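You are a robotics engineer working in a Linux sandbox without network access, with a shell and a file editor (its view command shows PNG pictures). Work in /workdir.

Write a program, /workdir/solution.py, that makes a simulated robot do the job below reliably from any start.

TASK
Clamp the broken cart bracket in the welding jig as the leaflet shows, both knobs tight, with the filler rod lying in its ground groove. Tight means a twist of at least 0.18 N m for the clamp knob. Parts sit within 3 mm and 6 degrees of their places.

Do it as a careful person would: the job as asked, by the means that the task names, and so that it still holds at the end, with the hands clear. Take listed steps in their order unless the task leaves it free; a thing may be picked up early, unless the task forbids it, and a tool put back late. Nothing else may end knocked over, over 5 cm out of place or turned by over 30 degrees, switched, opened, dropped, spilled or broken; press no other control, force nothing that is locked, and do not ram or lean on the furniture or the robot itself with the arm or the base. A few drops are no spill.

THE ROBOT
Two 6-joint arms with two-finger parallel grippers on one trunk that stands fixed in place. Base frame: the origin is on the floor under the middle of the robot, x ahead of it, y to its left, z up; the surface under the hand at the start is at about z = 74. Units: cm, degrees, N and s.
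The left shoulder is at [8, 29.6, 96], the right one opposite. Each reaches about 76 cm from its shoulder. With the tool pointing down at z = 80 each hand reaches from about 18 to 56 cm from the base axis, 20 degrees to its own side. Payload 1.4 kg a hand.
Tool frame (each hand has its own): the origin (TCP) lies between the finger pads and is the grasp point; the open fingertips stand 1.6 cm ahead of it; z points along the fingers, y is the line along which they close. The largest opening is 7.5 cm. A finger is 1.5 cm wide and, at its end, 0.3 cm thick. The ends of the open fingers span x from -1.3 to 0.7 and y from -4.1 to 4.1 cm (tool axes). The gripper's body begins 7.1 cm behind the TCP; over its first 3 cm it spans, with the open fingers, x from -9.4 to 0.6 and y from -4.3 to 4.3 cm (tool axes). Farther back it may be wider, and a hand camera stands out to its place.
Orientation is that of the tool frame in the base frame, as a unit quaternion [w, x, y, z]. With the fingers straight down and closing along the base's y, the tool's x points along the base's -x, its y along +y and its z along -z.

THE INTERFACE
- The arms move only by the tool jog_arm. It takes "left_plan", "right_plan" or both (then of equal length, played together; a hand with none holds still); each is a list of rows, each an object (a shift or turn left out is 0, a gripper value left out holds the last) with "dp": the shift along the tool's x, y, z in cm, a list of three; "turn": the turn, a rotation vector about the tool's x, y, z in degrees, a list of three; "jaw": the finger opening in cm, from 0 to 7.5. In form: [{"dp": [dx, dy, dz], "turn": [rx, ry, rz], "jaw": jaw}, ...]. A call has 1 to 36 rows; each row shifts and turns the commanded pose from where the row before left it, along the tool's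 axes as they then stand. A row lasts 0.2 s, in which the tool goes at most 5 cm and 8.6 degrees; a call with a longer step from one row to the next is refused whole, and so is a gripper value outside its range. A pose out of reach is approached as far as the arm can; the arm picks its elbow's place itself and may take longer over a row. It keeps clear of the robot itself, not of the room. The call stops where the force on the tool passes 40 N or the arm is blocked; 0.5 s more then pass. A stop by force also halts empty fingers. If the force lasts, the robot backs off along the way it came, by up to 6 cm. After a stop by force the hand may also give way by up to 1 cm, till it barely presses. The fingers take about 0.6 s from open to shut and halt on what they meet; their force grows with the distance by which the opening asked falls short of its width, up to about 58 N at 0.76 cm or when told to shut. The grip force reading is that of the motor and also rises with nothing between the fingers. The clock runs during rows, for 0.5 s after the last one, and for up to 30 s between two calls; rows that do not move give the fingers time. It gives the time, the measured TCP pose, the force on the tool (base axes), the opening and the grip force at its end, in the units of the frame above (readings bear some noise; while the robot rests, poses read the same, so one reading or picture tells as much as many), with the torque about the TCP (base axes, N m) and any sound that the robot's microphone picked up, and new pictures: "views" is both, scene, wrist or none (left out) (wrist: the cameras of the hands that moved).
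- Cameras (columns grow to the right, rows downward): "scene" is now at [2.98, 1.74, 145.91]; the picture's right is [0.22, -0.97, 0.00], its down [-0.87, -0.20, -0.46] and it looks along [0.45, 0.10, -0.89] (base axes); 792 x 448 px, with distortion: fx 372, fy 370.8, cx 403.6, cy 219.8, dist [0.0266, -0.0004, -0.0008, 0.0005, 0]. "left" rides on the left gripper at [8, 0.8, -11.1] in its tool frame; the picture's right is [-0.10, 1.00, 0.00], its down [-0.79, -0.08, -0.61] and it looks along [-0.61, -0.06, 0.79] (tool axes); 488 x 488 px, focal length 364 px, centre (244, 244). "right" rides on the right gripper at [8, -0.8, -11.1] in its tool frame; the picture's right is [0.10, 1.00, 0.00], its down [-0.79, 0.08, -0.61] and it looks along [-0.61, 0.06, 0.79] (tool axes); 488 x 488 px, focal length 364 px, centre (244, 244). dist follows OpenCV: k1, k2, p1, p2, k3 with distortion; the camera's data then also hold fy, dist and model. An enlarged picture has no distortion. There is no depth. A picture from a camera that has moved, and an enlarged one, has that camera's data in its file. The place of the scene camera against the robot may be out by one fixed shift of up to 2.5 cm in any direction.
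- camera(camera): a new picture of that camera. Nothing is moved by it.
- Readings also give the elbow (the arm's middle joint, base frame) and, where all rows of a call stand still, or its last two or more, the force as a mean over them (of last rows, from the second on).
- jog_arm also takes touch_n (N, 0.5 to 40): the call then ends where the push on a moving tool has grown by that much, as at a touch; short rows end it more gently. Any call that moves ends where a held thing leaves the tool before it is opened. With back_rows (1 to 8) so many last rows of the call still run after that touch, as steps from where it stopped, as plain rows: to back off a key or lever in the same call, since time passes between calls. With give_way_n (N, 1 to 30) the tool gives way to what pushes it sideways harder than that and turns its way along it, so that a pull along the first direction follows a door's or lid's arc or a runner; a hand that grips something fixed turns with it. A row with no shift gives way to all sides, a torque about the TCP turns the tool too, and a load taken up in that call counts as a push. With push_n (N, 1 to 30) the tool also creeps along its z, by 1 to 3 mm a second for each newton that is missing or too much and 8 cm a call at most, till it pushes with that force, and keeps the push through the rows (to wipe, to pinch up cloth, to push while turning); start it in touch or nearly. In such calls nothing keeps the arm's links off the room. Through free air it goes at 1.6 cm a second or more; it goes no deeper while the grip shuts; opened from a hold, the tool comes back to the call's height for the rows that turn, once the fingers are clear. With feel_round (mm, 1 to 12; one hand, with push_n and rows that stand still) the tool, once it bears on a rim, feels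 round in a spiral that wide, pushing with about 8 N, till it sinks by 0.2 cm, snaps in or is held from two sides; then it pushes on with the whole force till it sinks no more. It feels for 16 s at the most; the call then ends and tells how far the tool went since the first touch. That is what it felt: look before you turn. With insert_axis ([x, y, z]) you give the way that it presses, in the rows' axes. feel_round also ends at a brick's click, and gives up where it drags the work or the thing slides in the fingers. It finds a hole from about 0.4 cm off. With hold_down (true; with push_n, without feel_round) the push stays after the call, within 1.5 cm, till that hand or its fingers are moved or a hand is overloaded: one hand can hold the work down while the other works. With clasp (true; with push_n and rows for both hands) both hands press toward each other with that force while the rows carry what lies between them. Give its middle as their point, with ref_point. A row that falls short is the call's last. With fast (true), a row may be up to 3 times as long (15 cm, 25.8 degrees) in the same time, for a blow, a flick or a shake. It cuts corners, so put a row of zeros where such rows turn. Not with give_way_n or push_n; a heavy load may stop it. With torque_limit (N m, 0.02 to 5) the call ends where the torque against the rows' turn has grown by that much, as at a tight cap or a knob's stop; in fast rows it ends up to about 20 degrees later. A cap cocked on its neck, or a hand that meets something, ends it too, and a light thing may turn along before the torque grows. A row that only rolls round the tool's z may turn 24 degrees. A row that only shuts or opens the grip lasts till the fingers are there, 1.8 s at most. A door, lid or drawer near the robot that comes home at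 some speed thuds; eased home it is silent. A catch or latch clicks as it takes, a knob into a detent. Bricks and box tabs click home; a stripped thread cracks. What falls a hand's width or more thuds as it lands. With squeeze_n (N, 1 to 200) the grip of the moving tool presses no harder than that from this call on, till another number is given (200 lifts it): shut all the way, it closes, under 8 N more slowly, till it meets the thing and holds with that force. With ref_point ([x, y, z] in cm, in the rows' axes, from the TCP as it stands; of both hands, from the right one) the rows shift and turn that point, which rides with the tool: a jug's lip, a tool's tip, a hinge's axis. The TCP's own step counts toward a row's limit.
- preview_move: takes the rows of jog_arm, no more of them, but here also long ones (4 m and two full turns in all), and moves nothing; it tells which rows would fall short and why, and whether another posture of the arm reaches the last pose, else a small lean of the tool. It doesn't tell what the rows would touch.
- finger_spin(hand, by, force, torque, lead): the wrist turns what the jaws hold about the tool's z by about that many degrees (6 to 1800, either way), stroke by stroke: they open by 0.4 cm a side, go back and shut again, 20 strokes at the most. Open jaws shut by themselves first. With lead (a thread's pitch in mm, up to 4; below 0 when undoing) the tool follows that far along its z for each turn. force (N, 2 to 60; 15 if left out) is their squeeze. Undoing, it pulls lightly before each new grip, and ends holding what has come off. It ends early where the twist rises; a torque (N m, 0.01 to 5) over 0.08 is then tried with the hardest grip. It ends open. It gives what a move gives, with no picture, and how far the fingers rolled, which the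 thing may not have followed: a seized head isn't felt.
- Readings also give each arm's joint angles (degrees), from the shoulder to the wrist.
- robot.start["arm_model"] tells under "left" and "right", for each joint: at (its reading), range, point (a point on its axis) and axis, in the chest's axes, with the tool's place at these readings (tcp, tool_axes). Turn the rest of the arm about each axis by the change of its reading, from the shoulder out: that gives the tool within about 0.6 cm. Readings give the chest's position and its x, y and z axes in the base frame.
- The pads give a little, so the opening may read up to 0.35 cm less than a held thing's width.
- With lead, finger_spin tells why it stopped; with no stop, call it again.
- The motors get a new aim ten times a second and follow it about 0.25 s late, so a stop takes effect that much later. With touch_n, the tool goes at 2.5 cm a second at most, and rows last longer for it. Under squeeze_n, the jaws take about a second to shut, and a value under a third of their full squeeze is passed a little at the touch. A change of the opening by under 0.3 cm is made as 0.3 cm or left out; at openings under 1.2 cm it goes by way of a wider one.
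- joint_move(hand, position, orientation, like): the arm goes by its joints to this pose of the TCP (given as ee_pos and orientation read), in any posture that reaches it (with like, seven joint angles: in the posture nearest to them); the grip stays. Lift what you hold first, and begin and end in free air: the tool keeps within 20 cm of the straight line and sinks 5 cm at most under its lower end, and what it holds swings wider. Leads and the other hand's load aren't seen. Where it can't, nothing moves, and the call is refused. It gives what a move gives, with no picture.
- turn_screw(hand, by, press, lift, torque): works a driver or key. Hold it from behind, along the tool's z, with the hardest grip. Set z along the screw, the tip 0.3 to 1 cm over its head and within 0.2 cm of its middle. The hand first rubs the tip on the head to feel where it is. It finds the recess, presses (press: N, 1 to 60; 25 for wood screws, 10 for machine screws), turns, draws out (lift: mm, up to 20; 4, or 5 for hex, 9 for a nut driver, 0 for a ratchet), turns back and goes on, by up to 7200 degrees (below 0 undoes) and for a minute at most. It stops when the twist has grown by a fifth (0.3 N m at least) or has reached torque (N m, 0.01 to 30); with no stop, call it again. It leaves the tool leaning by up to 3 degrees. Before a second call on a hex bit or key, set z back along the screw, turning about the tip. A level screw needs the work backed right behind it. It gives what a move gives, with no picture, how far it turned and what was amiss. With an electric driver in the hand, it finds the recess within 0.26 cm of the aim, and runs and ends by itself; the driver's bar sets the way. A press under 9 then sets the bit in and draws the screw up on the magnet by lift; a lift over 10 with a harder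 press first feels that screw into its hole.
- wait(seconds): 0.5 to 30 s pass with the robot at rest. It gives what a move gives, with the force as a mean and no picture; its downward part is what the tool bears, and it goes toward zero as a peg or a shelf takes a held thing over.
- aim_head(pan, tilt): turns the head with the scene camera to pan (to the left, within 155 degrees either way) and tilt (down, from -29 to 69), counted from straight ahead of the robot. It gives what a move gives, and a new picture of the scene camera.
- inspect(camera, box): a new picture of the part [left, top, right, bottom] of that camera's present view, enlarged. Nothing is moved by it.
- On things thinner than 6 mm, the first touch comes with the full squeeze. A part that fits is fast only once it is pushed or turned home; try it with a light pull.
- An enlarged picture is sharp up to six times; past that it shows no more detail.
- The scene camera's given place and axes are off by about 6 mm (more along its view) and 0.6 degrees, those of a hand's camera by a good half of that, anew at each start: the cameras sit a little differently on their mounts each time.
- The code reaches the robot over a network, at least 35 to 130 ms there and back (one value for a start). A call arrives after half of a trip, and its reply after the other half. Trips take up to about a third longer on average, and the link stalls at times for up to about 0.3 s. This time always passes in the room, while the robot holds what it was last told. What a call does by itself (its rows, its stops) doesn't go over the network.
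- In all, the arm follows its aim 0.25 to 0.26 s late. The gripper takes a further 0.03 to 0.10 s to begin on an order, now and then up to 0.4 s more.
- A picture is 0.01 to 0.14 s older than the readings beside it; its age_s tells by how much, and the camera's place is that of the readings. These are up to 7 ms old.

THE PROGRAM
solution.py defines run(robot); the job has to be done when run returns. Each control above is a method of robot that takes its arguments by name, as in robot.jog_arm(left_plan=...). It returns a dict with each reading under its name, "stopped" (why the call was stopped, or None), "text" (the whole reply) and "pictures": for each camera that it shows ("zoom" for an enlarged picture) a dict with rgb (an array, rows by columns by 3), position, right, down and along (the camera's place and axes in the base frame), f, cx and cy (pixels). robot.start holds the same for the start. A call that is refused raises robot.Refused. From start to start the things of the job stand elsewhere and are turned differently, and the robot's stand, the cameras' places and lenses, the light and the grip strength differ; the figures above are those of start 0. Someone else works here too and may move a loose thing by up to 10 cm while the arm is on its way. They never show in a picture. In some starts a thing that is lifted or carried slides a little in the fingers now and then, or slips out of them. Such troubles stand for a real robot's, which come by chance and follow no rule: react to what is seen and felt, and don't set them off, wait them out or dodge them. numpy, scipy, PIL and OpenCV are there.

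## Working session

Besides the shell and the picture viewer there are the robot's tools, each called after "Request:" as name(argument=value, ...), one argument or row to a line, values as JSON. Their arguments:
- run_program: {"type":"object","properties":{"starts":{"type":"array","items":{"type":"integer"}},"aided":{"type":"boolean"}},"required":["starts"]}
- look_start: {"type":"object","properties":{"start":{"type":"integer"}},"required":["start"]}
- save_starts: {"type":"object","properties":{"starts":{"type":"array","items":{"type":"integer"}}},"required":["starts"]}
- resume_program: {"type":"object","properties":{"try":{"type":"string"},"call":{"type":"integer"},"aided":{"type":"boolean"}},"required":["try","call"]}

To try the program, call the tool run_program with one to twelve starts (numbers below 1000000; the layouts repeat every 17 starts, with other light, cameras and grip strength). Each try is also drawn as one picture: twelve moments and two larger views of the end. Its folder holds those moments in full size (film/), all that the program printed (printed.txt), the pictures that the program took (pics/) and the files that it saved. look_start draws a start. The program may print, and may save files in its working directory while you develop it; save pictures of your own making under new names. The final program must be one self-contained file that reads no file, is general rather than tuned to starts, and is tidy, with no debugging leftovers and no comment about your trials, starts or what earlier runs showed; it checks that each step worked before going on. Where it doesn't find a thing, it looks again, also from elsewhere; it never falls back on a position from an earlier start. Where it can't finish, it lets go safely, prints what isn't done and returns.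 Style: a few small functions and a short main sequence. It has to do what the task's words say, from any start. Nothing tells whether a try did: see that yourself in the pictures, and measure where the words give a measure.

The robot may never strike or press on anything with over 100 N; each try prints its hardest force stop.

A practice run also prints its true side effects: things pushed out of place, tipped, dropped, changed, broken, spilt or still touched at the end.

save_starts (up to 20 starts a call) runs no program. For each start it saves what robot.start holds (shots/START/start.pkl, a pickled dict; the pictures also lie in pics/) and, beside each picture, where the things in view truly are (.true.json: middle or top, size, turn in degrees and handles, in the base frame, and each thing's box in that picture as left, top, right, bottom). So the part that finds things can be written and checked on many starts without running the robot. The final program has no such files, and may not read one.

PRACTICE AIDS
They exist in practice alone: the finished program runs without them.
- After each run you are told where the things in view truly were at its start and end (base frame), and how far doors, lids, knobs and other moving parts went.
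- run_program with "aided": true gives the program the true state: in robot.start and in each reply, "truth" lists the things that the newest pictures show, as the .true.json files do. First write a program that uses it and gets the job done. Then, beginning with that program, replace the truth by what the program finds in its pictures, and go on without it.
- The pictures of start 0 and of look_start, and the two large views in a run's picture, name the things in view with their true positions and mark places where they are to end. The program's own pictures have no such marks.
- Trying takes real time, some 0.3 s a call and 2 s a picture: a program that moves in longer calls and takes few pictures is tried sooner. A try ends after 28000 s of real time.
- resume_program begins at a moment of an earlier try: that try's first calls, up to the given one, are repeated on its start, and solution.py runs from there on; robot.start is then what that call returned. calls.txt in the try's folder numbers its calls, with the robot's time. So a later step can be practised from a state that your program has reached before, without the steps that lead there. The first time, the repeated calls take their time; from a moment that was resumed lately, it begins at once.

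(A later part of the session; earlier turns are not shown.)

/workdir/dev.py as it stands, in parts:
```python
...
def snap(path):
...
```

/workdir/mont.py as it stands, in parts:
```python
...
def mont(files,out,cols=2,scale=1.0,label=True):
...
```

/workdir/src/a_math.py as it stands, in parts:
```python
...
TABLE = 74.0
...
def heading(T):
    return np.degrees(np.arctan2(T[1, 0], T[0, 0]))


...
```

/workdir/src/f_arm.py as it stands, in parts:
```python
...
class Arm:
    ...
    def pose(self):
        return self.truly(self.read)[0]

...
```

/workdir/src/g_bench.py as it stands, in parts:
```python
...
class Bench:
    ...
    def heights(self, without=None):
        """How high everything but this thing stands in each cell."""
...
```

```bash
cd /workdir && cat src/h_* src/i_*
```

```text
# ---------------------------------------------------------------- planning

TALL = TABLE + 20
TILTS = np.arange(-30, 56, 5)


def surface(shape, spacing):
    """Points all over the solids of a shape."""
    points = np.vstack([a + share * (corners - a) for corners, _ in shape.solids
                        for a in corners for share in np.linspace(0, 0.5, 7)])
    points = np.vstack([shape.corners(), points])
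    return points[np.unique((points / spacing).round(), axis=0, return_index=True)[1]]


def widened(heights, distance):
    size = 2 * round(distance / CELL) + 1
    return cv2.dilate(heights, cv2.getStructuringElement(cv2.MORPH_ELLIPSE, (size, size)))


def sample(heights, poses, points):
    """For each pose and each of its points: the point's height, and the height of what stands there."""
    places = np.einsum("nij,kj->nki", poses[:, :3, :3], points) + poses[:, None, :3, 3]
    cells = np.clip(((places[..., :2] - CORNER) / CELL).round().astype(int), 0, np.array(heights.shape) - 1)
    return places[..., 2], heights[cells[..., 0], cells[..., 1]]


def room(heights, poses, points):
    return np.subtract(*sample(heights, poses, points)).min(1)


BODY = surface(PALM + CAMERA_BOX, 3)
TIPS = {s: surface(finger, 0.7) for s, finger in FINGERS.items()}


def finger_points(opening):
    return np.vstack([points + (0, s * opening / 2, 0) for s, points in TIPS.items()])


def grasp_at(point, yaw, tilt):
    """The tool pose that pinches over a point, with the fingertips down to its height."""
    T = tool((0, 0, 0), yaw, tilt)
    pinch, lowest = apply(T, np.array([-0.15, 0, 1.1])), apply(T, FINGERS[1].corners())[:, 2].min()
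    return pose(np.subtract(point, (*pinch[:2], lowest))) @ T


class Planner:
    """Chooses the hand and the grasp for a thing, from what the arms reach and what stands in the way."""

    def __init__(self, bench, thing):
        self.bench, self.thing = bench, thing
        rows = [(grasp_at(point, yaw, tilt), width, cost + ((tilt - 18) / 30) ** 2)
                for point, yaws, width, cost in GRIPS[thing.kind] for yaw in yaws for tilt in TILTS]
        self.grasps, self.widths, self.base_costs = (np.array(column) for column in zip(*rows))
        self.heights = {distance: widened(bench.heights(thing), distance) for distance in (0.25, 0.75, 1.5)}

    def costs(self, T, rise, ask=True):
        """What each arm and grasp costs with the thing at T, and up to this much higher."""
        tools = T @ self.grasps
        spare = np.array([np.minimum(arm.spare(tools), arm.spare(raised(tools, rise))) for arm in self.bench.arms])
        costs = np.where(spare > 0.3, 4 * np.exp(-np.abs(spare) / 1.5), np.inf)
        for width in set(self.widths):
            rows = np.flatnonzero((self.widths == width) & np.isfinite(costs).any(0))
            tips = finger_points(width + 0.5)
            for points, distance, need, cost in ((tips, 0.25, -0.05, np.inf), (tips, 0.75, -0.05, 0.7),
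                                                 (BODY, 0.75, 0.4, np.inf), (BODY, 1.5, 1.5, 1)):
                costs[:, rows] += np.where(room(self.heights[distance], tools[rows], points) < need, cost, 0)
        near_trunk = (BODY @ tools[:, 0, :3].T).min(0) + tools[:, 0, 3] < 22
        for side, k in np.argwhere(np.isfinite(costs) & near_trunk):
            arm = self.bench.arms[side]
            if not (ask and arm.reaches([pose((-0.8, 0, z)) @ arm.reading_for(tools[k]) for z in (9, 4, -0.3)])):
                costs[side, k] = np.inf
        return costs

    def move(self, starts, ends):
        """The cheapest way between two tables of costs: its cost, arm, grasp and width."""
        costs = starts + ends + self.base_costs
        side, k = np.unravel_index(costs.argmin(), costs.shape)
        return costs[side, k], self.bench.arms[side], self.grasps[k], self.widths[k]

    def spots(self):
        """Poses on free parts of the table where the thing could be put down."""
        middle = self.thing.shape.middle() * (1, 1, 0)
        radius = norm(self.thing.shape.corners()[:, :2] - middle[:2]).max()
        own = cells_under(apply(self.thing.pose, self.thing.shape.corners()))
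        free = (self.heights[0.25] < TABLE + 0.1) & (self.bench.bare | grown(own, 2.5))
        distance = cv2.distanceTransform(free.astype(np.uint8), cv2.DIST_L2, 3) * CELL
        good = (distance > radius + 1) & (abs(CELLS - (42, 0)) < (20, 36)).all(-1)
        places = CELLS[good][np.argsort(-distance[good])]
        places = places[np.unique(places // 8, axis=0, return_index=True)[1]]
        return [flat(*place, TABLE, yaw) @ pose(-middle) for place in places
                for yaw in range(0, PERIOD.get(self.thing.kind, 360), 30)]

    def plan(self, goals, rise):
        """The next move toward one of the goals: its cost with what follows, arm, grasp, width and end."""
        here = self.costs(self.thing.pose, 3)
        turns = (0, -STROKE / 2, -STROKE) if self.thing.kind == "knob" else (0,)
        there = [np.max([self.costs(goal @ flat(yaw=turn), rise) for turn in turns], axis=0) for goal in goals]
        plans = [(*self.move(here, costs), goal) for goal, costs in zip(goals, there)]
        if min(plan[0] for plan in plans) > 4 and not self.thing.seat:
            for spot in self.spots():
                between = self.costs(spot, 3, ask=False)
                cost, *how = self.move(here, between)
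                plans.append((cost + 2 + self.move(between, np.min(there, axis=0))[0], *how, spot))
        return min(plans, key=lambda plan: plan[0])


def goal_poses(bench, kind, goal):
    """The poses of a part that fill its place, from where the fingers let go of it."""
    yaws = range(0, 36, 12) if kind == "knob" else range(0, 360, PERIOD.get(kind, 360))
    return [bench.jig @ raised(goal, RELEASE.get(kind, 0)) @ flat(yaw=yaw) for yaw in yaws]


def travel(bench, arm, target, **options):
    """Go up, across and down to a tool pose, around what is too tall to pass over."""
    def between(T, near, far):
        out = (T[:3, 3] - arm.base) * (1, 1, 0)
        return pose(unit(out) * np.clip(norm(out), near, far) - out) @ T

    load = [apply(arm.load.hold, surface(arm.load.shape, 1))] if arm.load else []
    points, heights = np.vstack([BODY, finger_points(7.5), *load]), widened(bench.heights(arm.load), 2.5)
    routes = []
    for limits in ((), (30, 54), (34, 47), (36, 40)):
        ends = [arm.pose, *(between(T, *limits) for T in (arm.pose, target) if limits), target]
        path = np.array([T for A, B in zip(ends, ends[1:]) for T in [A, *path_between(A, B, 0.5)]])
        own, under = sample(heights, path, points)
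        cruise = (path[:, 2, 3] + np.where(under < TALL, under + 3 - own, -20).max(1)).max()
        hits = ((under >= TALL) & (under > own)).any(1).sum()
        routes.append((hits, [raised(T, max(0, cruise - T[2, 3])) for T in ends] + [target]))
    for hits, ends in sorted(routes, key=lambda route: route[0]):
        DBG('   travel', arm.name, tool_numbers(target), 'hits', hits, len(ends), 'cruise', ends[-2][2, 3])
        if arm.reaches(arm.way(ends)):
            if arm.move(*ends, **options):
                return
            break
    raise Trouble(f"the {arm.name} arm did not get to where it should")
# ---------------------------------------------------------------- picking up and putting in

def locate(bench, arm, thing, expected, distance):
    """Where a thing shows from the hand, found by way of its holder if it is in one."""
    slot, shape = (thing.seat[1], bench.filled(thing.seat[0])) if thing.seat else (np.eye(4), thing.shape)
    view = arm.look()
    turns = (-8, 0, 8) if distance > 1 else (0,)
    seen, score, _ = sweep(shape, expected @ inv(slot), view, spread([0.7, 0.7, 3], distance / 2), distance, turns)
    DBG('   locate', thing.kind, score, motion_between(expected, seen @ slot), view=view, shapes=[shape.at(seen)])
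    if score < 0.3:
        raise Trouble(f"the {thing.kind} is not where it was")
    if thing.seat:
        seen, _, _ = fit(thing.shape, seen @ slot, [view], spread(1, 0.05), 0.2, thing.seat[0].shape.at(seen))
    return seen


def approach(bench, arm, thing, grasp, opening):
    """Bring the hand to a pose in a thing's frame, by sight. Gives the thing's pose."""
    above = thing.shape.corners()[:, 2].max() - apply(grasp, FINGERS[1].corners())[:, 2].min()
    travel(bench, arm, raised(thing.pose @ grasp, above + 3), jaw=opening, rest=8)
    seen = thing.pose
    for distance, height in ((2.5, above + 0.7), (0.5, 0)):
        seen = locate(bench, arm, thing, seen, distance)
        arm.nudge(raised(seen @ grasp, height))
    if norm(motion_between(arm.pose, seen @ grasp)[3:]) > 0.15:
        arm.nudge(seen @ grasp)
    return seen


def pick(bench, arm, thing, grasp, width):
    seen = approach(bench, arm, thing, grasp, width + 1.8)
    off = motion_between(np.eye(4), inv(arm.pose) @ seen @ grasp)
    thing.hold = moved(np.eye(4), off * (0, 1, 0, 1, 0, 1)) @ inv(grasp)
    arm.grip(0)
    DBG('   gripped', arm.opening, width, motion_between(inv(thing.hold), inv(seen) @ arm.pose), arm.force)
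    if abs(arm.opening - width + 0.1) > min(0.45, 0.6 * width):
        arm.grip(width + 1.8)
        raise Trouble(f"the fingers missed the {thing.kind}")
    arm.load, thing.width, thing.seat = thing, arm.opening, None
    arm.nudge(raised(arm.pose, 3))


def on_jig(bench, view, distance):
    """Put a picture's camera pose right by the jig in it. Gives whether the jig was seen."""
    seen, score, _ = sweep(bench.fixture(), bench.jig, view, spread(1.5, 1), distance)
    if score > 0.35:
        view.camera = bench.jig @ inv(seen) @ view.camera
    else: DBG('      NOT on jig', score, view=view, shapes=[bench.fixture().at(seen)])
    return score > 0.35


def sight_hand(bench, arm, distance=0.5):
    """The true pose of a hand over the jig, and the picture that shows it."""
    view = arm.look()
    if arm.load:
        view.screen += arm.load.shape.at(arm.pose @ arm.load.hold)
    on_jig(bench, view, distance)
    hand = view.camera @ inv(arm.mount)
    view.screen = (fingers(arm.opening) + PALM).at(hand)
    return hand, view


def measure(bench, arm):
    """Look at a held part over the jig from both hands, to learn its hold. Gives its true pose."""
    SNAP('measure', bench, arm)
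    thing = arm.load
    hand, own = sight_hand(bench, arm, 1.5)
    held, fixture = thing.shape.at(thing.hold), bench.fixture().at(bench.jig)
    far = bench.other(arm).look((hand @ thing.hold)[:3, 3] / 2 + bench.jig[:3, 3] / 2, 20)
    far.screen = own.screen + (CAMERA_BOX + held).at(hand)
    views = [own, far] if on_jig(bench, far, 2.5) else [own]
    far.screen = own.screen + CAMERA_BOX.at(hand)

    def merit(result):
        slide = inv(hand) @ result[0]
        return result[1] - 0.5 * abs(slide[1, 3]) - 0.05 * norm(slide[:3, 3])

    starts = [hand] + [sweep(held, hand, view, spread(3, 0.2), 0.8, others=fixture)[0] for view in views]
    seen, score, _ = max((fit(held, hand, views, spread(4, 0.3), 0.25, fixture, T) for T in starts), key=merit)
    DBG('   measure', score, 'slid', motion_between(np.eye(4), inv(hand) @ seen), 'hand', motion_between(arm.pose, hand), views=views, shapes=[fixture, held.at(seen)])
    if score < 0.3:
        raise Trouble(f"the {thing.kind} is not seen in the hand")
    thing.hold = inv(hand) @ seen @ thing.hold
    return hand @ thing.hold


def held_pose(bench, arm):
    return sight_hand(bench, arm)[0] @ arm.load.hold


def line_up(bench, arm, target):
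    """Bring a held part to a pose over the jig. Gives its true pose."""
    thing, seen = arm.load, measure(bench, arm)
    lever = 0.5 * norm(thing.shape.corners()[:, :2]).max()
    for k in range(8):
        miss = motion_between(seen, target)
        miss[2] *= PERIOD.get(thing.kind, 360) > 90
        off = norm(miss[3:5]) + lever * np.radians(abs(miss[2]))
        DBG('      miss', miss, off)
        if off < 0.05 + 0.01 * k and abs(miss[5]) < 0.25 and norm(miss[:2]) < 0.8:
            break
        gain = 1 if norm(miss[3:]) > 0.5 else np.r_[0.7, 0.7, 0.8, 0.8, 0.8, 0.4]
        arm.nudge(arm.pose @ thing.hold @ inv(seen) @ moved(seen, gain * miss) @ inv(thing.hold))
        seen = held_pose(bench, arm)
    return seen


def sink(arm, depth):
    """Lower the aim slowly. Gives how far the hand sank."""
    start = arm.pose
    arm.nudge(raised(start, -depth), start, pace=0.1)
    DBG('      sink', depth, motion_between(start, arm.pose), arm.force, arm.moment)
    return start[2, 3] - arm.pose[2, 3]


def corner_first(bench, arm, over):
    """Dip a corner of the block into the pocket, slide it against the walls and level it there."""
    def tipped(inset, height, share=1):
        corner = bench.jig @ pose(apply(inv(bench.jig) @ over, arm.load.shape.corners()).min(0))
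        return corner @ pose((inset, inset, height), rot([9 * share, -5 * share, 0])) @ inv(corner) @ over

    seen = line_up(bench, arm, tipped(0.3, 0.3))
    true_to_arm = arm.pose @ arm.load.hold @ inv(seen)
    for T in (tipped(0.3, -0.3), tipped(-0.45, -0.3), tipped(-0.4, -0.7, 0)):
        arm.nudge(true_to_arm @ T @ inv(arm.load.hold), true_to_arm @ seen @ inv(arm.load.hold), pace=0.1)
        DBG('      corner', motion_between(true_to_arm @ T @ inv(arm.load.hold), arm.pose), arm.force)
        seen = T


def enter(bench, arm, goal, entry):
    """Start a held part into its place, which it meets this far over the goal. Gives its true pose."""
    kind = arm.load.kind
    hover = pose((-9 * (kind == "rod"), 0, entry + 2.5)) @ goal    # the dark rod shows only before the bright plate
    for attempt in range(3):
        if attempt:
            arm.nudge(raised(arm.pose, 2.5))
            arm.nudge(hover @ inv(arm.load.hold))
        else:
            travel(bench, arm, hover @ inv(arm.load.hold), rest=8)
        if kind == "block":
            corner_first(bench, arm, raised(goal, entry))
        else:
            seen = line_up(bench, arm, raised(goal, entry + 0.4))
            sink(arm, seen[2, 3] - goal[2, 3] - max(entry - 0.7, -0.25))
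        seen = held_pose(bench, arm)
        DBG('      at', motion_between(raised(goal, entry), seen))
        if seen[2, 3] - goal[2, 3] < max(entry - 0.25, 0.25):
            return seen
    arm.nudge(raised(arm.pose, 2.5))
    raise Trouble(f"the {kind} does not go in")


def place(bench, arm, goal, entry):
    depth = enter(bench, arm, goal, entry)[2, 3] - goal[2, 3] + 0.1
    steps, lag = int(np.ceil(depth / 0.8)), 0
    for _ in range(steps):
        lag += depth / steps - sink(arm, depth / steps)
        if lag > 0.6:
            break
    DBG('      down', motion_between(goal, held_pose(bench, arm)))
    arm.grip(arm.opening + 0.9)


def put_down(bench, arm, spot):
    """Set a held thing on the table."""
    thing = arm.load
    travel(bench, arm, raised(spot, 2) @ inv(thing.hold), rest=6)
    view = arm.look()
    seen, score, _ = sweep(thing.shape, arm.pose @ thing.hold, view, spread(3, 0.15), 0.8)
    DBG('   put down', score, motion_between(arm.pose @ thing.hold, seen), view=view, shapes=[thing.shape.at(seen)])
    if score > 0.4:
        thing.hold = inv(arm.pose) @ seen
    arm.nudge(raised(spot, 0.6) @ inv(thing.hold))
    sink(arm, 0.9)
    arm.grip(arm.opening + 1.5)
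    thing.pose = spot
```

```bash
cd /workdir && cat src/j_* src/k_* dbg.py dev.py build.py ed.py st.py t8.py res.py; ls v runs | head -150 | tr '\n' ' '
```

```text
# ---------------------------------------------------------------- the knobs

TIGHT = 0.33    # N m as read: twice what is asked, since the joints' friction shows in the reading


def swing(arm, seat, grasp, start, end, **options):
    """Turn the hand about the axis of a knob, following its thread."""
    angles = np.linspace(start, end, int(abs(end - start) / 7) + 2)[1:]
    aims = [arm.reading_for(seat @ flat(z=PITCH * angle / 360, yaw=angle) @ grasp) for angle in angles]
    done = arm.follow([arm.aim, *aims], **options)
    DBG('      swing', round(start), round(end), done, arm.force, arm.moment, arm.opening)
    return done


def start_thread(bench, arm, goal, entry):
    """Set a held knob on its stud and turn it, till it holds against a light pull."""
    for _ in range(3):
        enter(bench, arm, goal, entry)
        hold = arm.load.hold
        seat = flat(*(arm.truly(arm.aim)[0] @ hold)[:3, 3], heading(arm.pose @ hold))
        swing(arm, seat, inv(hold), 0, -STROKE)
        if sink(arm, -1.1) > -0.42:
            sink(arm, 0.9)
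            arm.grip(5)
            return swing(arm, seat, inv(hold), -STROKE, 0)
    raise Trouble("the knob does not take its thread")


def sight_knob(bench, arm, knob):
    """Measure how far a knob is screwed on. Gives its pose as the arm has to take it."""
    hand, view = sight_hand(bench, arm)
    seen, score, _ = fit(knob.shape, knob.pose, [view], spread([0.3, 0.3, 8], [0.02, 0.02, 0.2]), 0.3)
    DBG('   knob', score, motion_between(knob.pose, seen), seen[2, 3] - TABLE, view=view, shapes=[knob.shape.at(seen)])
    if score < 0.3:
        raise Trouble("the knob is not on its stud")
    knob.pose = flat(*knob.pose[:2, 3], seen[2, 3], heading(seen))
    return arm.pose @ inv(hand) @ knob.pose


def turn_knob(arm, seat, grasp):
    """One stroke, in small steps from where the twist rises. Yields the twist after each of those."""
    if not swing(arm, seat, grasp, 0, -STROKE - 1, jaw=0, torque_limit=0.25):
        for angle in np.arange(heading(inv(seat) @ arm.pose @ inv(grasp)), 4 - STROKE, -6):
            swing(arm, seat, grasp, angle, angle - 6, rest=3)
            yield arm.moment[2]


def tighten(bench, arm, knob, grasp):
    """Screw a knob down until two readings have shown it tight."""
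    tight = 0
    for stroke in range(50):
        if stroke % 5 == 0:
            seat = sight_knob(bench, arm, knob)
            arm.nudge(seat @ grasp)
            arm.aim = arm.reading_for(seat @ grasp)
        for twist in turn_knob(arm, seat, grasp):
            tight += twist > TIGHT
            if tight == 2:
                knob.pose = knob.pose @ flat(yaw=heading(inv(seat) @ arm.pose @ inv(grasp)))
                return arm.grip(5)
        swing(arm, seat, grasp, -STROKE, 0, jaw=5)
        seat, knob.pose = (raised(T, -PITCH * STROKE / 360) for T in (seat, knob.pose))
    raise Trouble("the knob does not get tight")
# ---------------------------------------------------------------- the job

def withdraw(bench, arm):
    arm.nudge(raised(arm.pose, 7))
    bench.park(arm)


def seated(bench, arm, thing):
    """Whether a part shows in its place, to the head and to the other hand."""
    SNAP('seated', bench, arm, thing)
    middle, fixture = bench.jig[:3, 3] + 2 * UP, bench.fixture(thing).at(bench.jig)
    views = [view for view in (bench.other(arm).look(middle, 20), bench.look(middle, 19)) if on_jig(bench, view, 2.5)]
    seen, score, _ = fit(thing.shape, thing.pose, views, spread(2, 0.3), 0.5, fixture)
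    off = motion_between(thing.pose, seen)
    DBG('SEATED', thing.kind, score, off, views=views, shapes=[fixture, thing.shape.at(seen)])
    return True or score > 0.45 and norm(off[3:]) < 0.28 and norm(off[:2]) < 4


def advance(bench, kind, goal, entry):
    """Make the best next move for a step of the leaflet. Gives whether the step is done."""
    bench.survey()
    SNAP('plan', bench, kind, goal, entry, big=True)
    goals = goal_poses(bench, kind, goal)
    entry += TABLE - goals[0][2, 3]
    things = [thing for thing in bench.things if thing.kind == kind and not thing.placed and thing.pose is not None]
    if not things:
        raise Trouble(f"no {kind} is to be seen")
    plans = [(*Planner(bench, thing).plan(goals, entry + 1.5), thing) for thing in things]
    cost, arm, grasp, width, end, thing = min(plans, key=lambda plan: plan[0])
    DBG('STEP', kind, arm.name, cost, tool_numbers(thing.pose @ grasp), tool_numbers(end @ grasp))
    if cost == np.inf:
        raise Trouble(f"the {kind} is out of reach")
    pick(bench, arm, thing, grasp, width)
    if end[2, 3] < TABLE + 0.1:
        put_down(bench, arm, end)
        withdraw(bench, arm)
        return False
    if kind == "knob":
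        start_thread(bench, arm, end, entry)
        thing.pose = end
        tighten(bench, arm, thing, grasp)
    else:
        place(bench, arm, end, entry)
    withdraw(bench, arm)
    thing.pose = bench.jig @ goal if kind != "knob" else flat(*(bench.jig @ goal)[:3, 3], heading(thing.pose))
    thing.placed = True
    thing.placed = seated(bench, arm, thing)
    return thing.placed


def recover(bench):
    """Set down what a hand still holds, and bring both hands out of the way."""
    for arm in bench.arms:
        if arm.load:
            planner, hold = Planner(bench, arm.load), arm.load.hold
            spots = [spot for spot in planner.spots() if arm.spare([spot @ inv(hold)])[0] > 2]
            put_down(bench, arm, min(spots, key=lambda spot: norm(motion_between(spot, arm.pose @ hold) * [.1, .1, .1, 1, 1, 1])))
        if arm.pose[2, 3] < 100:
            withdraw(bench, arm)


def carry_out(bench, step):
    troubles = 0
    for _ in range(12):
        try:
            if advance(bench, *step):
                return
        except Trouble as trouble:
            DBG('TROUBLE', trouble)
            troubles += 1
            recover(bench)
            if troubles > 2:
                raise
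    raise Trouble(f"the {step[0]} does not get into its place")


@logged
def run(robot):
    bench = Bench(robot)
    for arm in bench.arms:
        bench.park(arm)
    bench.find_jig()
    for arm in bench.arms:
        calibrate(bench, arm)
        bench.park(arm)
    for number, step in enumerate(STEPS):
        try:
            carry_out(bench, step)
        except Trouble as trouble:
            print(f"Not done, since {trouble}:", ", ".join(kind for kind, _, _ in STEPS[number:]))
            return
    print("Done.")
import pickle, time, os, traceback
np.set_printoptions(precision=2, suppress=True, linewidth=200)
_N = [0]; _OUT = []; _ROBOT = [None]; _T0 = time.time()
def _draw(view, shapes, scale=1.5):
    im=cv2.resize(np.clip(view.image[:,:,::-1]*1.3,0,255).astype(np.uint8),None,fx=scale,fy=scale,interpolation=cv2.INTER_CUBIC)
    for i,s in enumerate(shapes):
        uv=view.pixels(view.visible(s,sum([x for x in shapes if x is not s],Shape()))[:,:3])
        for p in (uv+0.5)*scale-0.5: cv2.circle(im,tuple((p*16).round().astype(int).tolist()),8,[(0,255,0),(0,255,255),(255,0,255),(255,255,0)][i%4],-1,cv2.LINE_AA,4)
    return im
def DBG(*a, view=None, views=(), shapes=()):
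    r=_ROBOT[0]
    line=f'[{len(r.log)-1} {time.time()-_T0:.0f}s] '+' '.join(f'{x:.2f}' if isinstance(x,(float,np.floating)) else str(x) for x in a)
    for v in ([view] if view is not None else views):
        _N[0]+=1; cv2.imwrite(f'd{_N[0]:03d}.jpg',_draw(v,shapes),[1,88]); line+=f' d{_N[0]:03d}'
    _OUT.append(line)
class Log:
    def __init__(s,robot):
        s.r=robot; s.Refused=robot.Refused; s.start=robot.start; s.log=[('start',{},s.strip(robot.start))]; s.spent={}; s.truth={}
    def strip(s,r):
        return {k:({c:{a:b for a,b in p.items() if a!='rgb'} for c,p in v.items()} if k=='pictures' else v) for k,v in r.items()}
    def __getattr__(s,n):
        f=getattr(s.r,n)
        def g(**k):
            t=time.time(); r=f(**k); s.log.append((n,k,s.strip(r))); e=s.spent.setdefault(n,[0,0]); e[0]+=1; e[1]+=time.time()-t
            if r.get('stopped'): DBG('   stop',n,r['stopped'])
            return r
        return g
def logged(f):
    def run(robot):
        robot=_ROBOT[0]=Log(robot)
        try: f(robot)
        except Exception: DBG(traceback.format_exc()); print(traceback.format_exc()[-600:])
        finally:
            DBG('spent',{k:(v[0],round(v[1])) for k,v in robot.spent.items()})
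            pickle.dump(robot.log,open('log.pkl','wb')); open('dbg.txt','w').write('\n'.join(_OUT)+'\n')
    return run
class _P(pickle.Pickler):
    def persistent_id(s,o):
        if isinstance(o,Log): return 'robot'
        if isinstance(o,type) and globals().get(o.__name__) is o and o.__module__==_P.__module__: return 'class:'+o.__name__
        if isinstance(o,Shape):
            for k,v in SHAPES.items():
                if v is o: return 'shape:'+k
        if isinstance(o,np.ndarray) and o.size>100000 and not (s.big and o.shape[:2]==CELLS.shape[:2]): return 'big'
def SNAP(tag,*objects,big=False):
    n=len(_ROBOT[0].log)
    with open(f'snap_{n:04d}_{tag}.pkl','wb') as f:
        p=_P(f); p.big=big; p.dump(objects)
import pickle,glob,cv2,os,json,time,numpy as np
from mont import mont
np.set_printoptions(precision=2,suppress=True,linewidth=170)
def DBG(*a,**k): pass
def logged(f): return f
for _f in sorted(glob.glob('/workdir/src/[a-y]_*.py')): exec(compile(open(_f).read(),_f,'exec'))
def load(run,rgb=True):
    L=pickle.load(open(f'runs/{run}/log.pkl','rb'))
    files={}
    for f in sorted(glob.glob(f'runs/{run}/pics/*.png'),key=lambda f:int(os.path.basename(f).split('_')[0])):
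        files.setdefault(f.split('_')[-1][:-4],[]).append(f)
    for e in L:
        if not isinstance(e[2],dict): continue
        for c,p in e[2].get('pictures',{}).items():
            p['file']=files[c].pop(0)
            if rgb: p['rgb']=cv2.imread(p['file'])[:,:,::-1].copy()
    return L
def picfile(f): return {**json.load(open(f+'.json')),'rgb':cv2.imread(f+'.png')[:,:,::-1]}
NAME={'backing block':'block','heel bar':'heel','locating pin':'pin','round bracket half':'round','square bracket half':'square','clamp strap':'strap','filler rod':'rod','clamp knob':'knob','pin block':'pin block','rod rest':'rod rest'}
def true_pose(t):
    k=NAME[t['name']]; T=flat(*t['centre'][:2],t['foot_top_z'][0],t['yaw']+90+{'square':180,'knob':-18}.get(k,0))
    return k,T@pose({'round':[0,3.14,0],'square':[0,3.06,0],'strap':[0.36,0,0]}.get(k,[0,0,0]))
def draw(view,shapes,scale=2,others=None,crop=None):
    im=cv2.resize(np.clip(view.image[:,:,::-1]*1.3,0,255).astype(np.uint8),None,fx=scale,fy=scale,interpolation=cv2.INTER_CUBIC)
    for i,s in enumerate(shapes):
        o=sum([x for x in shapes if x is not s],others or Shape())
        uv=view.pixels(view.visible(s,o)[:,:3])
        for p in (uv+0.5)*scale-0.5: cv2.circle(im,tuple((p*16).round().astype(int).tolist()),8,[(0,255,0),(0,255,255),(255,0,255),(255,255,0)][i%4],-1,cv2.LINE_AA,4)
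    if crop is not None:
        c=(view.pixels(np.array(crop[0]))*scale).astype(int); r=int(crop[1]*view.scale(crop[0])*scale)
        im=cv2.getRectSubPix(im,(2*r,2*r),tuple(map(float,c)))
    return im
def plot(series,out='v/a.png',w=1300,h=170):
    ims=[]
    for ys in series:
        im=np.full((h,w,3),255,np.uint8); lo=min(np.min(y) for y in ys); hi=max(np.max(y) for y in ys)+1e-9
        for y,c in zip(ys,[(255,0,0),(0,0,255),(0,150,0),(0,0,0)]):
            p=np.c_[np.linspace(50,w-5,len(y)),h-8-(np.array(y)-lo)/(hi-lo)*(h-16)].astype(np.int32)
            cv2.polylines(im,[p],False,c,1,cv2.LINE_AA)
            for q in p: cv2.circle(im,tuple(q.tolist()),2,c,-1)
        cv2.putText(im,f'{hi:.2f}',(0,14),0,.45,0); cv2.putText(im,f'{lo:.2f}',(0,h-4),0,.45,0); im[-1]=0; ims.append(im)
    cv2.imwrite(out,np.vstack(ims))
def SNAP(*a,**k): pass
class Replay:
    Refused=RuntimeError
    def __init__(s,L,n): s.L=L; s.n=n; s.start=L[0][2]
    def __getattr__(s,name):
        def g(**k):
            if name=='preview_move': return {'text':''}
            while s.L[s.n][0]=='preview_move': s.n+=1
            e=s.L[s.n]; s.n+=1; assert e[0]==name,(e[0],name)
            for p in e[2].get('pictures',{}).values(): p['rgb']=cv2.imread(p['file'])[:,:,::-1].copy()
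            return e[2]
        return g
_LOGS={}
def snap(path):
    run=path.split('/')[1]
    if run not in _LOGS: _LOGS[run]=load(run,False)
    robot=Replay(_LOGS[run],int(os.path.basename(path).split('_')[1]))
    class U(pickle.Unpickler):
        def persistent_load(s,i): return robot if i=='robot' else globals()[i[6:]] if i.startswith('class:') else SHAPES[i[6:]] if i.startswith('shape:') else None
        def find_class(s,m,n): return globals()[n] if n in ('Bench','Arm','Thing','View','Shape') else super().find_class(m,n)
    return U(open(path,'rb')).load()
import glob,sys
parts=[open(f).read().strip('\n') for f in sorted(glob.glob('src/[a-y]_*.py'))]
extra=[open(f).read() for f in sys.argv[1:]]
open('solution.py','w').write('\n\n\n'.join(parts[:1]+[open('dbg.py').read()]+parts[1:]+extra).rstrip('\n')+'\n')
def sub(f,a,b,n=1):
    f='/workdir/'+(f if '.' in f else __import__('glob').glob('src/'+f+'_*.py')[0])
    s=open(f).read(); assert a in s,(f,a); open(f,'w').write(s.replace(a,b) if n==0 else s.replace(a,b,n))
def fn(f,name,new):
    """replace a top-level def / method by name"""
    import re
    f='/workdir/'+__import__('glob').glob('src/'+f+'_*.py')[0]
    s=open(f).read(); m=re.search(r'^( *)def '+name+r'\(',s,re.M); assert m,(f,name)
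    ind=m.group(1); e=re.search(r'\n\n+(?= {0,%d}\S)'%len(ind),s[m.start():])
    end=m.start()+e.start() if e else len(s.rstrip('\n'))
    if new.strip(): open(f,'w').write(s[:m.start()]+new.strip('\n')+s[end:])
    else: open(f,'w').write(s[:m.start()]+s[end:].lstrip('\n'))
import sys,glob,re
for f in sorted(glob.glob(f'runs/{sys.argv[1]}_start*/dbg.txt'),key=lambda f:int(f.split('start')[1].split('/')[0])):
    out=[];cur=None
    for l in open(f):
        l=l.split('] ',1)[-1].strip()
        if l.startswith('STEP'): w=l.split(); out.append(f' {w[1][:3]}.{w[2][0]}')
        elif l.startswith('FETCH'): out.append(' FETCH')
        elif l.startswith('at '): out.append('+')
        elif l.startswith('put down'): out.append('v')
        elif l.startswith('TROUBLE'): out.append(f'!({l[8:].replace("the ","")})')
        elif l.startswith('DROP'): out.append('DROP')
        elif l.startswith('NOT on'): out.append('N')
        elif l.startswith('UNSEATED'): out.append('U')
        elif l.startswith('Traceback'): out.append('CRASH')
        elif l.startswith('stop') and 'torque grew' not in l: out.append('S')
    print(f.split('start')[1].split('/')[0]+':',''.join(out))
from dev import *
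import sys,dev
class FakeRobot:
    start={'pictures':{'left':1,'right':1},**{f'{n}_{k}':v for n in SIDE for k,v in dict(orientation=[0,0,1,0],ee_pos=[30,30*SIDE[n],100],width=7.5,wrist_force=[0,0,0],moment=[0,0,0]).items()}}
def world(run,pitch=0):
    J,found,H,bare,m=pickle.load(open(f'v/{run}.pkl','rb'))
    b=Bench(FakeRobot); b.jig=J; b.bare=bare; b.clutter=H
    for k,T in found:
        t=[t for t in b.things if t.kind==k and t.pose is None][0]; t.pose=T
    for a in b.arms: a.errors[3]=pitch; a.errors[13:15]=m[:2]
    return b
if __name__=='__main__':
  for run in ([f'007_start{k}' for k in (1,2,3,5,6,8,9,10,14,15)]+['004_start0','004_start13'])[int(sys.argv[1]):int(sys.argv[2])]:
    for pitch in (-4,4):
        b=world(run,pitch); out=[]; t0=time.time()
        for kind,goal,entry in STEPS:
            s=''
            for n in range(3):
                goals=goal_poses(b,kind,goal)
                plans=[(Planner(b,t).plan(goals,entry+1.5+TABLE-goals[0][2,3]),t) for t in b.things if t.kind==kind and not t.placed]
                (c,arm,g,w,end),t=min(plans,key=lambda p:p[0][0])
                s+=f'{arm.name[0]}{tool_numbers(g)[4]:.0f}:{c:.1f}>'
                t.pose=end; t.seat=None
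                if any(end is g for g in goals) or not np.isfinite(c): break
            t.pose=b.jig@goal; t.placed=True; out.append(kind[:3]+' '+s[:-1])
        print(run[9:],pitch,' | '.join(out),round(time.time()-t0))

def resumed(robot,n):
    bench=Bench(robot)
    bench.head=View(robot.aim_head(pan=0,tilt=58)["pictures"]["scene"]); ov=bench.overview()
    S=sum((SHAPES[k].at(g) for k,g,e in STEPS[:n]),SHAPES['jig']); res=[]
    for x in (43.7,48.7,53.7):
        for y in (-8,-3,2,7):
            res.append(sweep(S,flat(x,y,TABLE),bench.head,spread(.5,1),3))
    seen=max(res,key=lambda r:r[1])[0]
    seen,s,_=fit(S,seen,ov.views,spread([.5,.5,2],[1,1,1.5]),0.8); seen,s,_=fit(S,seen,[bench.look(seen[:3,3]+2*UP,19)],spread(.5,1))
    bench.jig=flat(*seen[:2,3],TABLE,heading(seen)); bench.head_error=bench.jig@inv(seen); bench.head.camera=bench.head_error@bench.head.camera
    DBG('resumed',s,bench.jig[:3,3])
    for kind,goal,entry in STEPS[:n]:
        t=[t for t in bench.things if t.kind==kind and not t.placed][0]; t.placed=True; t.seat=None; t.pose=bench.jig@goal
    for a in bench.arms:
        calibrate(bench,a); bench.park(a)
    return bench
runs: 002_start0 003_start0 004_start0 004_start13 005_start0 006_start0 007_start1 007_start10 007_start14 007_start15 007_start2 007_start3 007_start5 007_start6 007_start8 007_start9 008_start0 008_start3 008_start8 009_start0 009_start3 010_start0 011_start15 012_start15 013_start15 014_start15 015_start15 015_start5 016_start15 017_start15 018_start15 019_start15 020_start11 020_start14 020_start15 020_start4 020_start5 020_start6 021_start0 021_start8 021_start9 022_start0 022_start9 023_start21 023_start22 023_start23 023_start29 023_start31 023_start32 023_start33 023_start38 023_start39 023_start40 023_start48 023_start49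  v: 004_start0.pkl 004_start13.pkl 007_start1.pkl 007_start10.pkl 007_start14.pkl 007_start15.pkl 007_start2.pkl 007_start3.pkl 007_start5.pkl 007_start6.pkl 007_start8.pkl 007_start9.pkl a.png b.png ba c.png d.png 
```

View /workdir/start0/pics/000_scene.png

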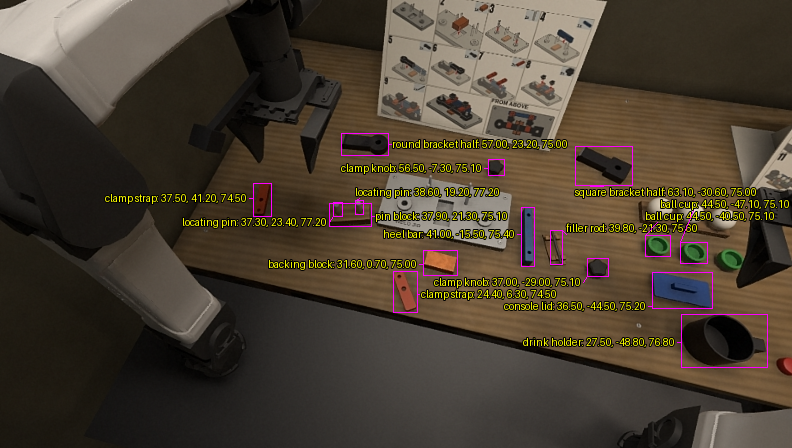

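```bash
cd /workdir && python3 st.py 023; ls shots; ls runs/023_start23 | head -30 | tr '\n' ' '; cat t12.py; cat mont.py
```

```text
21:  blo.l+ pin.l+ pin.l+ hee.r+ rou.l+ squ.r+ str.r+ str.lv str.r+ kno.r+ kno.r+ rod.r+
22:  blo.l+ pin.l+ pin.l+ hee.rSDROP!(a part slipped out of fingers) hee.r+ rou.l+ squ.rv squ.r+ str.lv str.l+ str.l+ kno.l+ kno.r+ rod.l+
23:  blo.l+ pin.l+ pin.l+ hee.r+ rou.l!(round is out of reach) rou.l!(round is out of reach) rou.l!(round is out of reach)
29:  blo.r+ pin.l+ pin.l+ hee.rSDROP!(a part slipped out of fingers)!(no heel is to be seen)!(no heel is to be seen)
31:  blo.l+ pin.l++ pin.l+ hee.r+ rou.l+ squ.r+ str.lNNNNNN+S str.rSDROP!(a part slipped out of fingers) str.rNNNNNS+NNNNS+NNNNS+!(strap does not go in)v str.rNNNNNNS+NNNNNNS+NNNNNNS+!(strap does not go in)v
32:  blo.l+ pin.l++ pin.l+ hee.r+ rou.r+ squ.r+ str.l!(strap is not where it was) str.l+ str.r+ kno.r+ kno.r+ rod.r+
33:  blo.lv blo.l+ pin.l+ pin.lSDROP!(a part slipped out of fingers)!(no pin is to be seen)!(no pin is to be seen)
38:  blo.l+ pin.l+ pin.l+ hee.r+ rou.l+ squ.r+ str.r+ str.lv str.r+ kno.r+ kno.r+ rod.r+
39:  blo.l+ pin.l+ pin.l+ hee.r+ rou.l+ squ.r!(square is not where it was) squ.rv squ.r+ str.l+ str.lv str.lSDROP!(a part slipped out of fingers) str.l+ kno.l+ kno.r+ rod.l+
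40:  blo.l+ pin.l+ pin.l+ hee.r+ rou.l!(round is out of reach) rou.l!(round is out of reach) rou.l!(round is out of reach)
48:  blo.l+ pin.l++ pin.l+ hee.r+ rou.l+ squ.r+ str.l+ str.r+ kno.rv kno.r+ kno.r+ rod.r+
49:  blo.l+ pin.l!(pin is out of reach) pin.l!(pin is out of reach) pin.l!(pin is out of reach)
0
1
10
11
12
13
14
15
16
2
3
4
5
6
7
8
9
calls.txt d001.jpg d002.jpg d003.jpg d004.jpg d005.jpg d006.jpg d007.jpg d008.jpg d009.jpg d010.jpg d011.jpg d012.jpg d013.jpg d014.jpg d015.jpg d016.jpg d017.jpg d018.jpg d019.jpg d020.jpg d021.jpg d022.jpg d023.jpg d024.jpg d025.jpg d026.jpg d027.jpg d028.jpg d029.jpg from dev import *
import dev
L=load('023_start49',False)
n=[i for i,e in enumerate(L) if e[0]=='inspect' and i>40][:4]
b,=snap(sorted(glob.glob('runs/023_start49/snap_*plan*'))[0])[:1]
b.robot.n=n[0]; ov=b.overview()
im=np.zeros((*CELLS.shape[:2],3),np.uint8); im[ov.bare]=(60,120,60)
taken=ov.covered_by(SHAPES['jig'].at(b.jig))
for s in ov.spots(~ov.bare&~grown(taken,.4),2): cv2.circle(im,tuple(((s-CORNER)/CELL).astype(int)[::-1].tolist()),4,(0,0,255),-1)
h=[t for t in b.things if t.kind=='pin block'][0]
for sh in (h.shape,b.filled(h)):
  for p in ((59,22),(91,-45)):
    v=ov.view_of(np.r_[p,TABLE]); print(p,[(round(fit(sh,T,ov.views,ON_TABLE)[1],2),T[:2,3],round(heading(T))) for _,T in search(sh,180,v,np.array(p),3.2)[:2]])
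b2,=snap(sorted(glob.glob('runs/023_start23/snap_*plan*'))[-1])[:1]
H=b2.heights(); im2=cv2.applyColorMap(np.clip((H-TABLE)*30,0,255).astype(np.uint8),cv2.COLORMAP_JET)
mont([im[::-1,::-1].copy(),im2[::-1,::-1].copy(),cv2.resize(cv2.imread(L[n[0]][2]['pictures']['zoom']['file']),None,fx=.66,fy=.66),cv2.resize(cv2.imread('runs/023_start23/pics/001_scene.png'),None,fx=.66,fy=.66)],'v/a.png',2)
import sys,cv2,numpy as np
def mont(files,out,cols=2,scale=1.0,label=True):
    ims=[cv2.imread(f) if isinstance(f,str) else f for f in files]
    ims=[cv2.resize(i,None,fx=scale,fy=scale,interpolation=cv2.INTER_AREA) if scale!=1 else i for i in ims]
    h=max(i.shape[0] for i in ims); w=max(i.shape[1] for i in ims)
    rows=(len(ims)+cols-1)//cols
    M=np.zeros((rows*h,cols*w,3),np.uint8)
    for k,i in enumerate(ims):
        i=i.copy()
        if label and isinstance(files[k],str): cv2.putText(i,'/'.join(files[k].split('/')[-3:]),(3,12),0,0.4,(0,255,255),1)
        M[k//cols*h:k//cols*h+i.shape[0],k%cols*w:k%cols*w+i.shape[1]]=i
    cv2.imwrite(out,M)
if __name__=='__main__':
    mont(sys.argv[4:],sys.argv[1],int(sys.argv[2]),float(sys.argv[3]))
```

```bash
cd /workdir && ls runs/023_start23/pics | head -8; cat > t12.py <<'EOF'
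from dev import *
ims=[]
for s in (23,49):
    b2,=snap(sorted(glob.glob(f'runs/023_start{s}/snap_*plan*'))[-1])[:1]
    H=b2.heights(); im2=cv2.applyColorMap(np.clip((H-TABLE)*30,0,255).astype(np.uint8),cv2.COLORMAP_JET)
    f=sorted(glob.glob(f'runs/023_start{s}/pics/*scene.png'))[0]
    ims+=[im2[::-1,::-1].copy(),cv2.resize(cv2.imread(f),None,fx=.8,fy=.8)]
    print([(t.kind,None if t.pose is None else (t.pose[:2,3].round(1),round(heading(t.pose)))) for t in b2.things if not t.placed])
mont(ims,'v/a.png',2)
EOF
python3 t12.py
```

```text
000_left.json
000_left.png
000_right.json
000_right.png
000_scene.json
000_scene.png
001_left.json
001_left.png
[('strap', (array([32.,  8.]), 95)), ('strap', (array([55.4,  1.8]), 175)), ('round', (array([54.9, 40.1]), -62)), ('square', (array([ 47.2, -38.6]), -38)), ('knob', (array([27.5, -2.6]), 0)), ('knob', (array([56. , -6.5]), 34)), ('pin block', (array([51.1, 14.3]), 167)), ('rod rest', (array([ 29.1, -24.9]), 144)), ('rod', (array([ 29.1, -24.9]), 144))]
[('heel', (array([ 29.4, -33. ]), 103)), ('strap', (array([31.1, 10.8]), -81)), ('strap', (array([44.9, 12.2]), 31)), ('round', (array([29.5,  2.4]), 13)), ('square', (array([ 26.8, -44.1]), 104)), ('knob', (array([ 31., -11.]), 1)), ('knob', (array([ 53.4, -33.7]), 25)), ('pin block', (array([ 93.6, -45.4]), -180)), ('pin', (array([ 93.6, -47.6]), -180)), ('pin', (array([ 93.6, -43.2]), -180)), ('rod rest', (array([ 27.8, -18.8]), 22)), ('rod', (array([ 27.8, -18.8]), 22))]
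```

View /workdir/v/a.png

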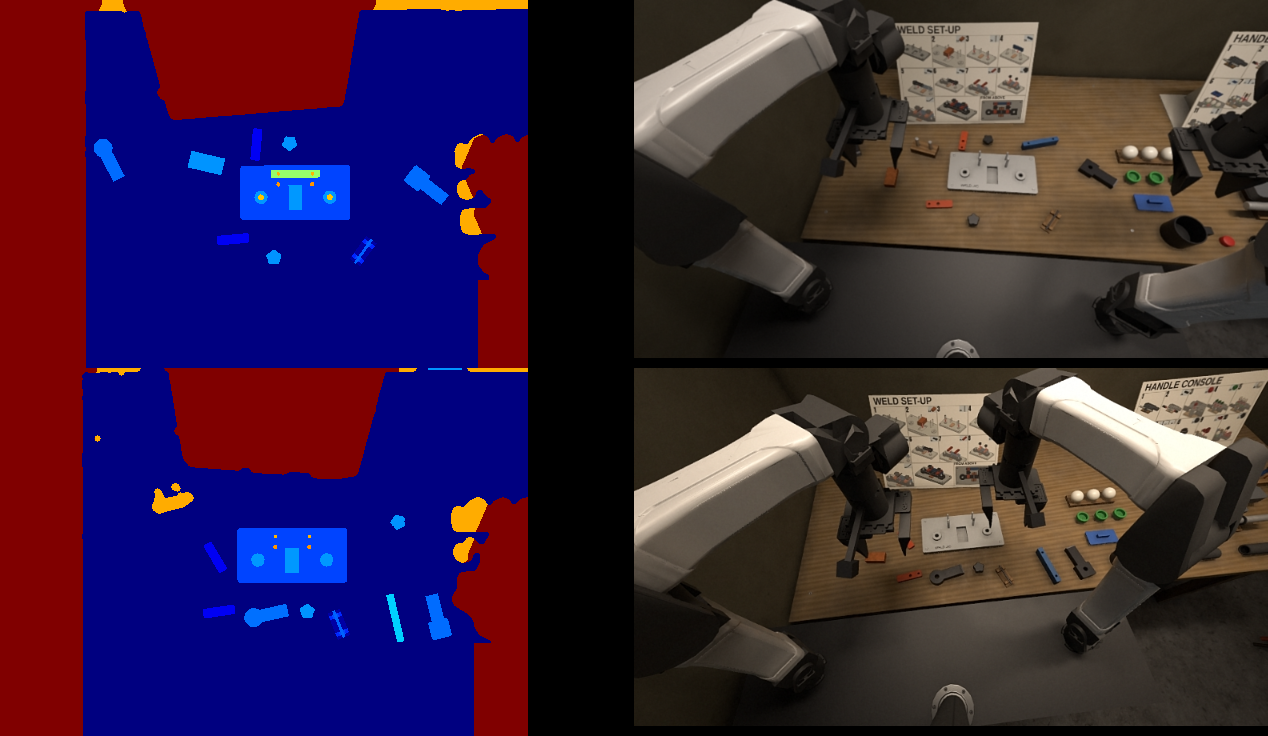

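```bash
cd /workdir && cp -r src old/src_ctx4
grep -h "gripped" runs/023_*/dbg.txt | awk '{print $5, $4}' | sort | awk '{a[$1]=a[$1]" "$2} END{for(k in a) print k, a[k]}' | cut -c1-200; grep -h -B3 -A1 "DROP" runs/023_*/dbg.txt | cut -c1-170
```

```text
2.16  2.08 2.08 2.08 2.08 2.08 2.08 2.09 2.09 2.10 2.10 2.10 2.10 2.10 2.10 2.11 2.11 2.12 2.12 2.12 2.13 2.13
1.58  1.51 1.51 1.52 1.52 1.53 1.53 1.53 1.53 1.54 1.54 1.54
6.00  5.93
4.50  4.48 4.50 4.50 4.50 4.51 4.52 4.52
1.20  1.05 1.06 1.06 1.06 1.06 1.07 1.07 1.07 1.07 1.07 1.07 1.07 1.07 1.08 1.08 1.08 1.08 1.08 1.08 1.08 1.08 1.09
0.50  0.34 0.35 0.35 0.36 0.36 0.36
4.82  4.71 4.71 4.71 4.72 4.72 4.72 4.72 4.72 4.72
3.20  3.13 3.15 3.15 3.15 3.16 3.16 3.16 3.17 3.17 3.17 3.17 3.18
3.30  3.21 3.22 3.22 3.22 3.23 3.23 3.24 3.24 3.24 3.24 3.24 3.24 3.25
[200 266s]    gripped 1.51 1.58 [ 0.09  0.31  0.32  0.06 -0.03  0.01] [ 0.  -0.7  0.4]
[201 268s]    travel right [48.7   5.92 85.37 89.94 40.23  0.  ] hits 2 3 cruise 86.16
[203 269s]    stop jog_arm stopped in row 4 (right hand): the held thing left the tool; the commanded pose is now the measured one
[203 269s]    DROP heel 0.00 [56.27 -1.23 86.28 74.38 40.15  0.67]
[203 269s] TROUBLE a part slipped out of the fingers
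--
[319 270s]    gripped 1.53 1.58 [-0.    0.2  -0.14 -0.09 -0.02 -0.04] [-0.7 -1.   3.6]
[320 272s]    travel right [48.48 -2.7  85.41 89.81 24.76  0.  ] hits 0 3 cruise 86.19
[322 273s]    stop jog_arm stopped in row 6 (right hand): the held thing left the tool; the commanded pose is now the measured one
[322 273s]    DROP heel 0.00 [ 34.42 -27.74  86.27 -24.04  25.11   0.61]
[322 273s] TROUBLE a part slipped out of the fingers
--
[325 408s]    gripped 2.08 2.16 [-0.11 -0.42  0.03  0.04 -0.06 -0.04] [0.6 1.6 2.3]
[326 409s]    travel right [ 50.88 -14.04  84.53   0.07  39.82   0.  ] hits 0 3 cruise 85.05
[328 410s]    stop jog_arm stopped in row 3 (right hand): the held thing left the tool; the commanded pose is now the measured one
[328 410s]    DROP strap 0.00 [32.77 22.86 84.49 61.67 39.44  0.25]
[328 410s] TROUBLE a part slipped out of the fingers
--
[142 253s]    locate pin 0.57 [-0.11 -0.24  0.28 -0.04  0.11 -0.  ] d033
[144 255s]    gripped 1.08 1.20 [-0.37 -0.32  0.    0.08 -0.08  0.01] [ 0.  -0.4  0. ]
[145 256s]    stop jog_arm stopped in row 5 (left hand): the held thing left the tool; the commanded pose is now the measured one
[145 256s]    DROP pin 0.00 [50.69 36.2  82.77 10.66 19.93  0.5 ]
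[145 256s] TROUBLE a part slipped out of the fingers
--
[441 473s]    gripped 2.10 2.16 [-0.19 -0.    0.19 -0.    0.01  0.01] [-0.9  1.   0.7]
[442 474s]    travel left [44.6   0.97 84.69 -0.17 19.94  0.  ] hits 0 3 cruise 85.19
[444 475s]    stop jog_arm stopped in row 4 (left hand): the held thing left the tool; the commanded pose is now the measured one
[444 475s]    DROP strap 0.00 [34.68 29.61 85.29 84.86 20.89 -0.01]
[444 475s] TROUBLE a part slipped out of the fingers
```

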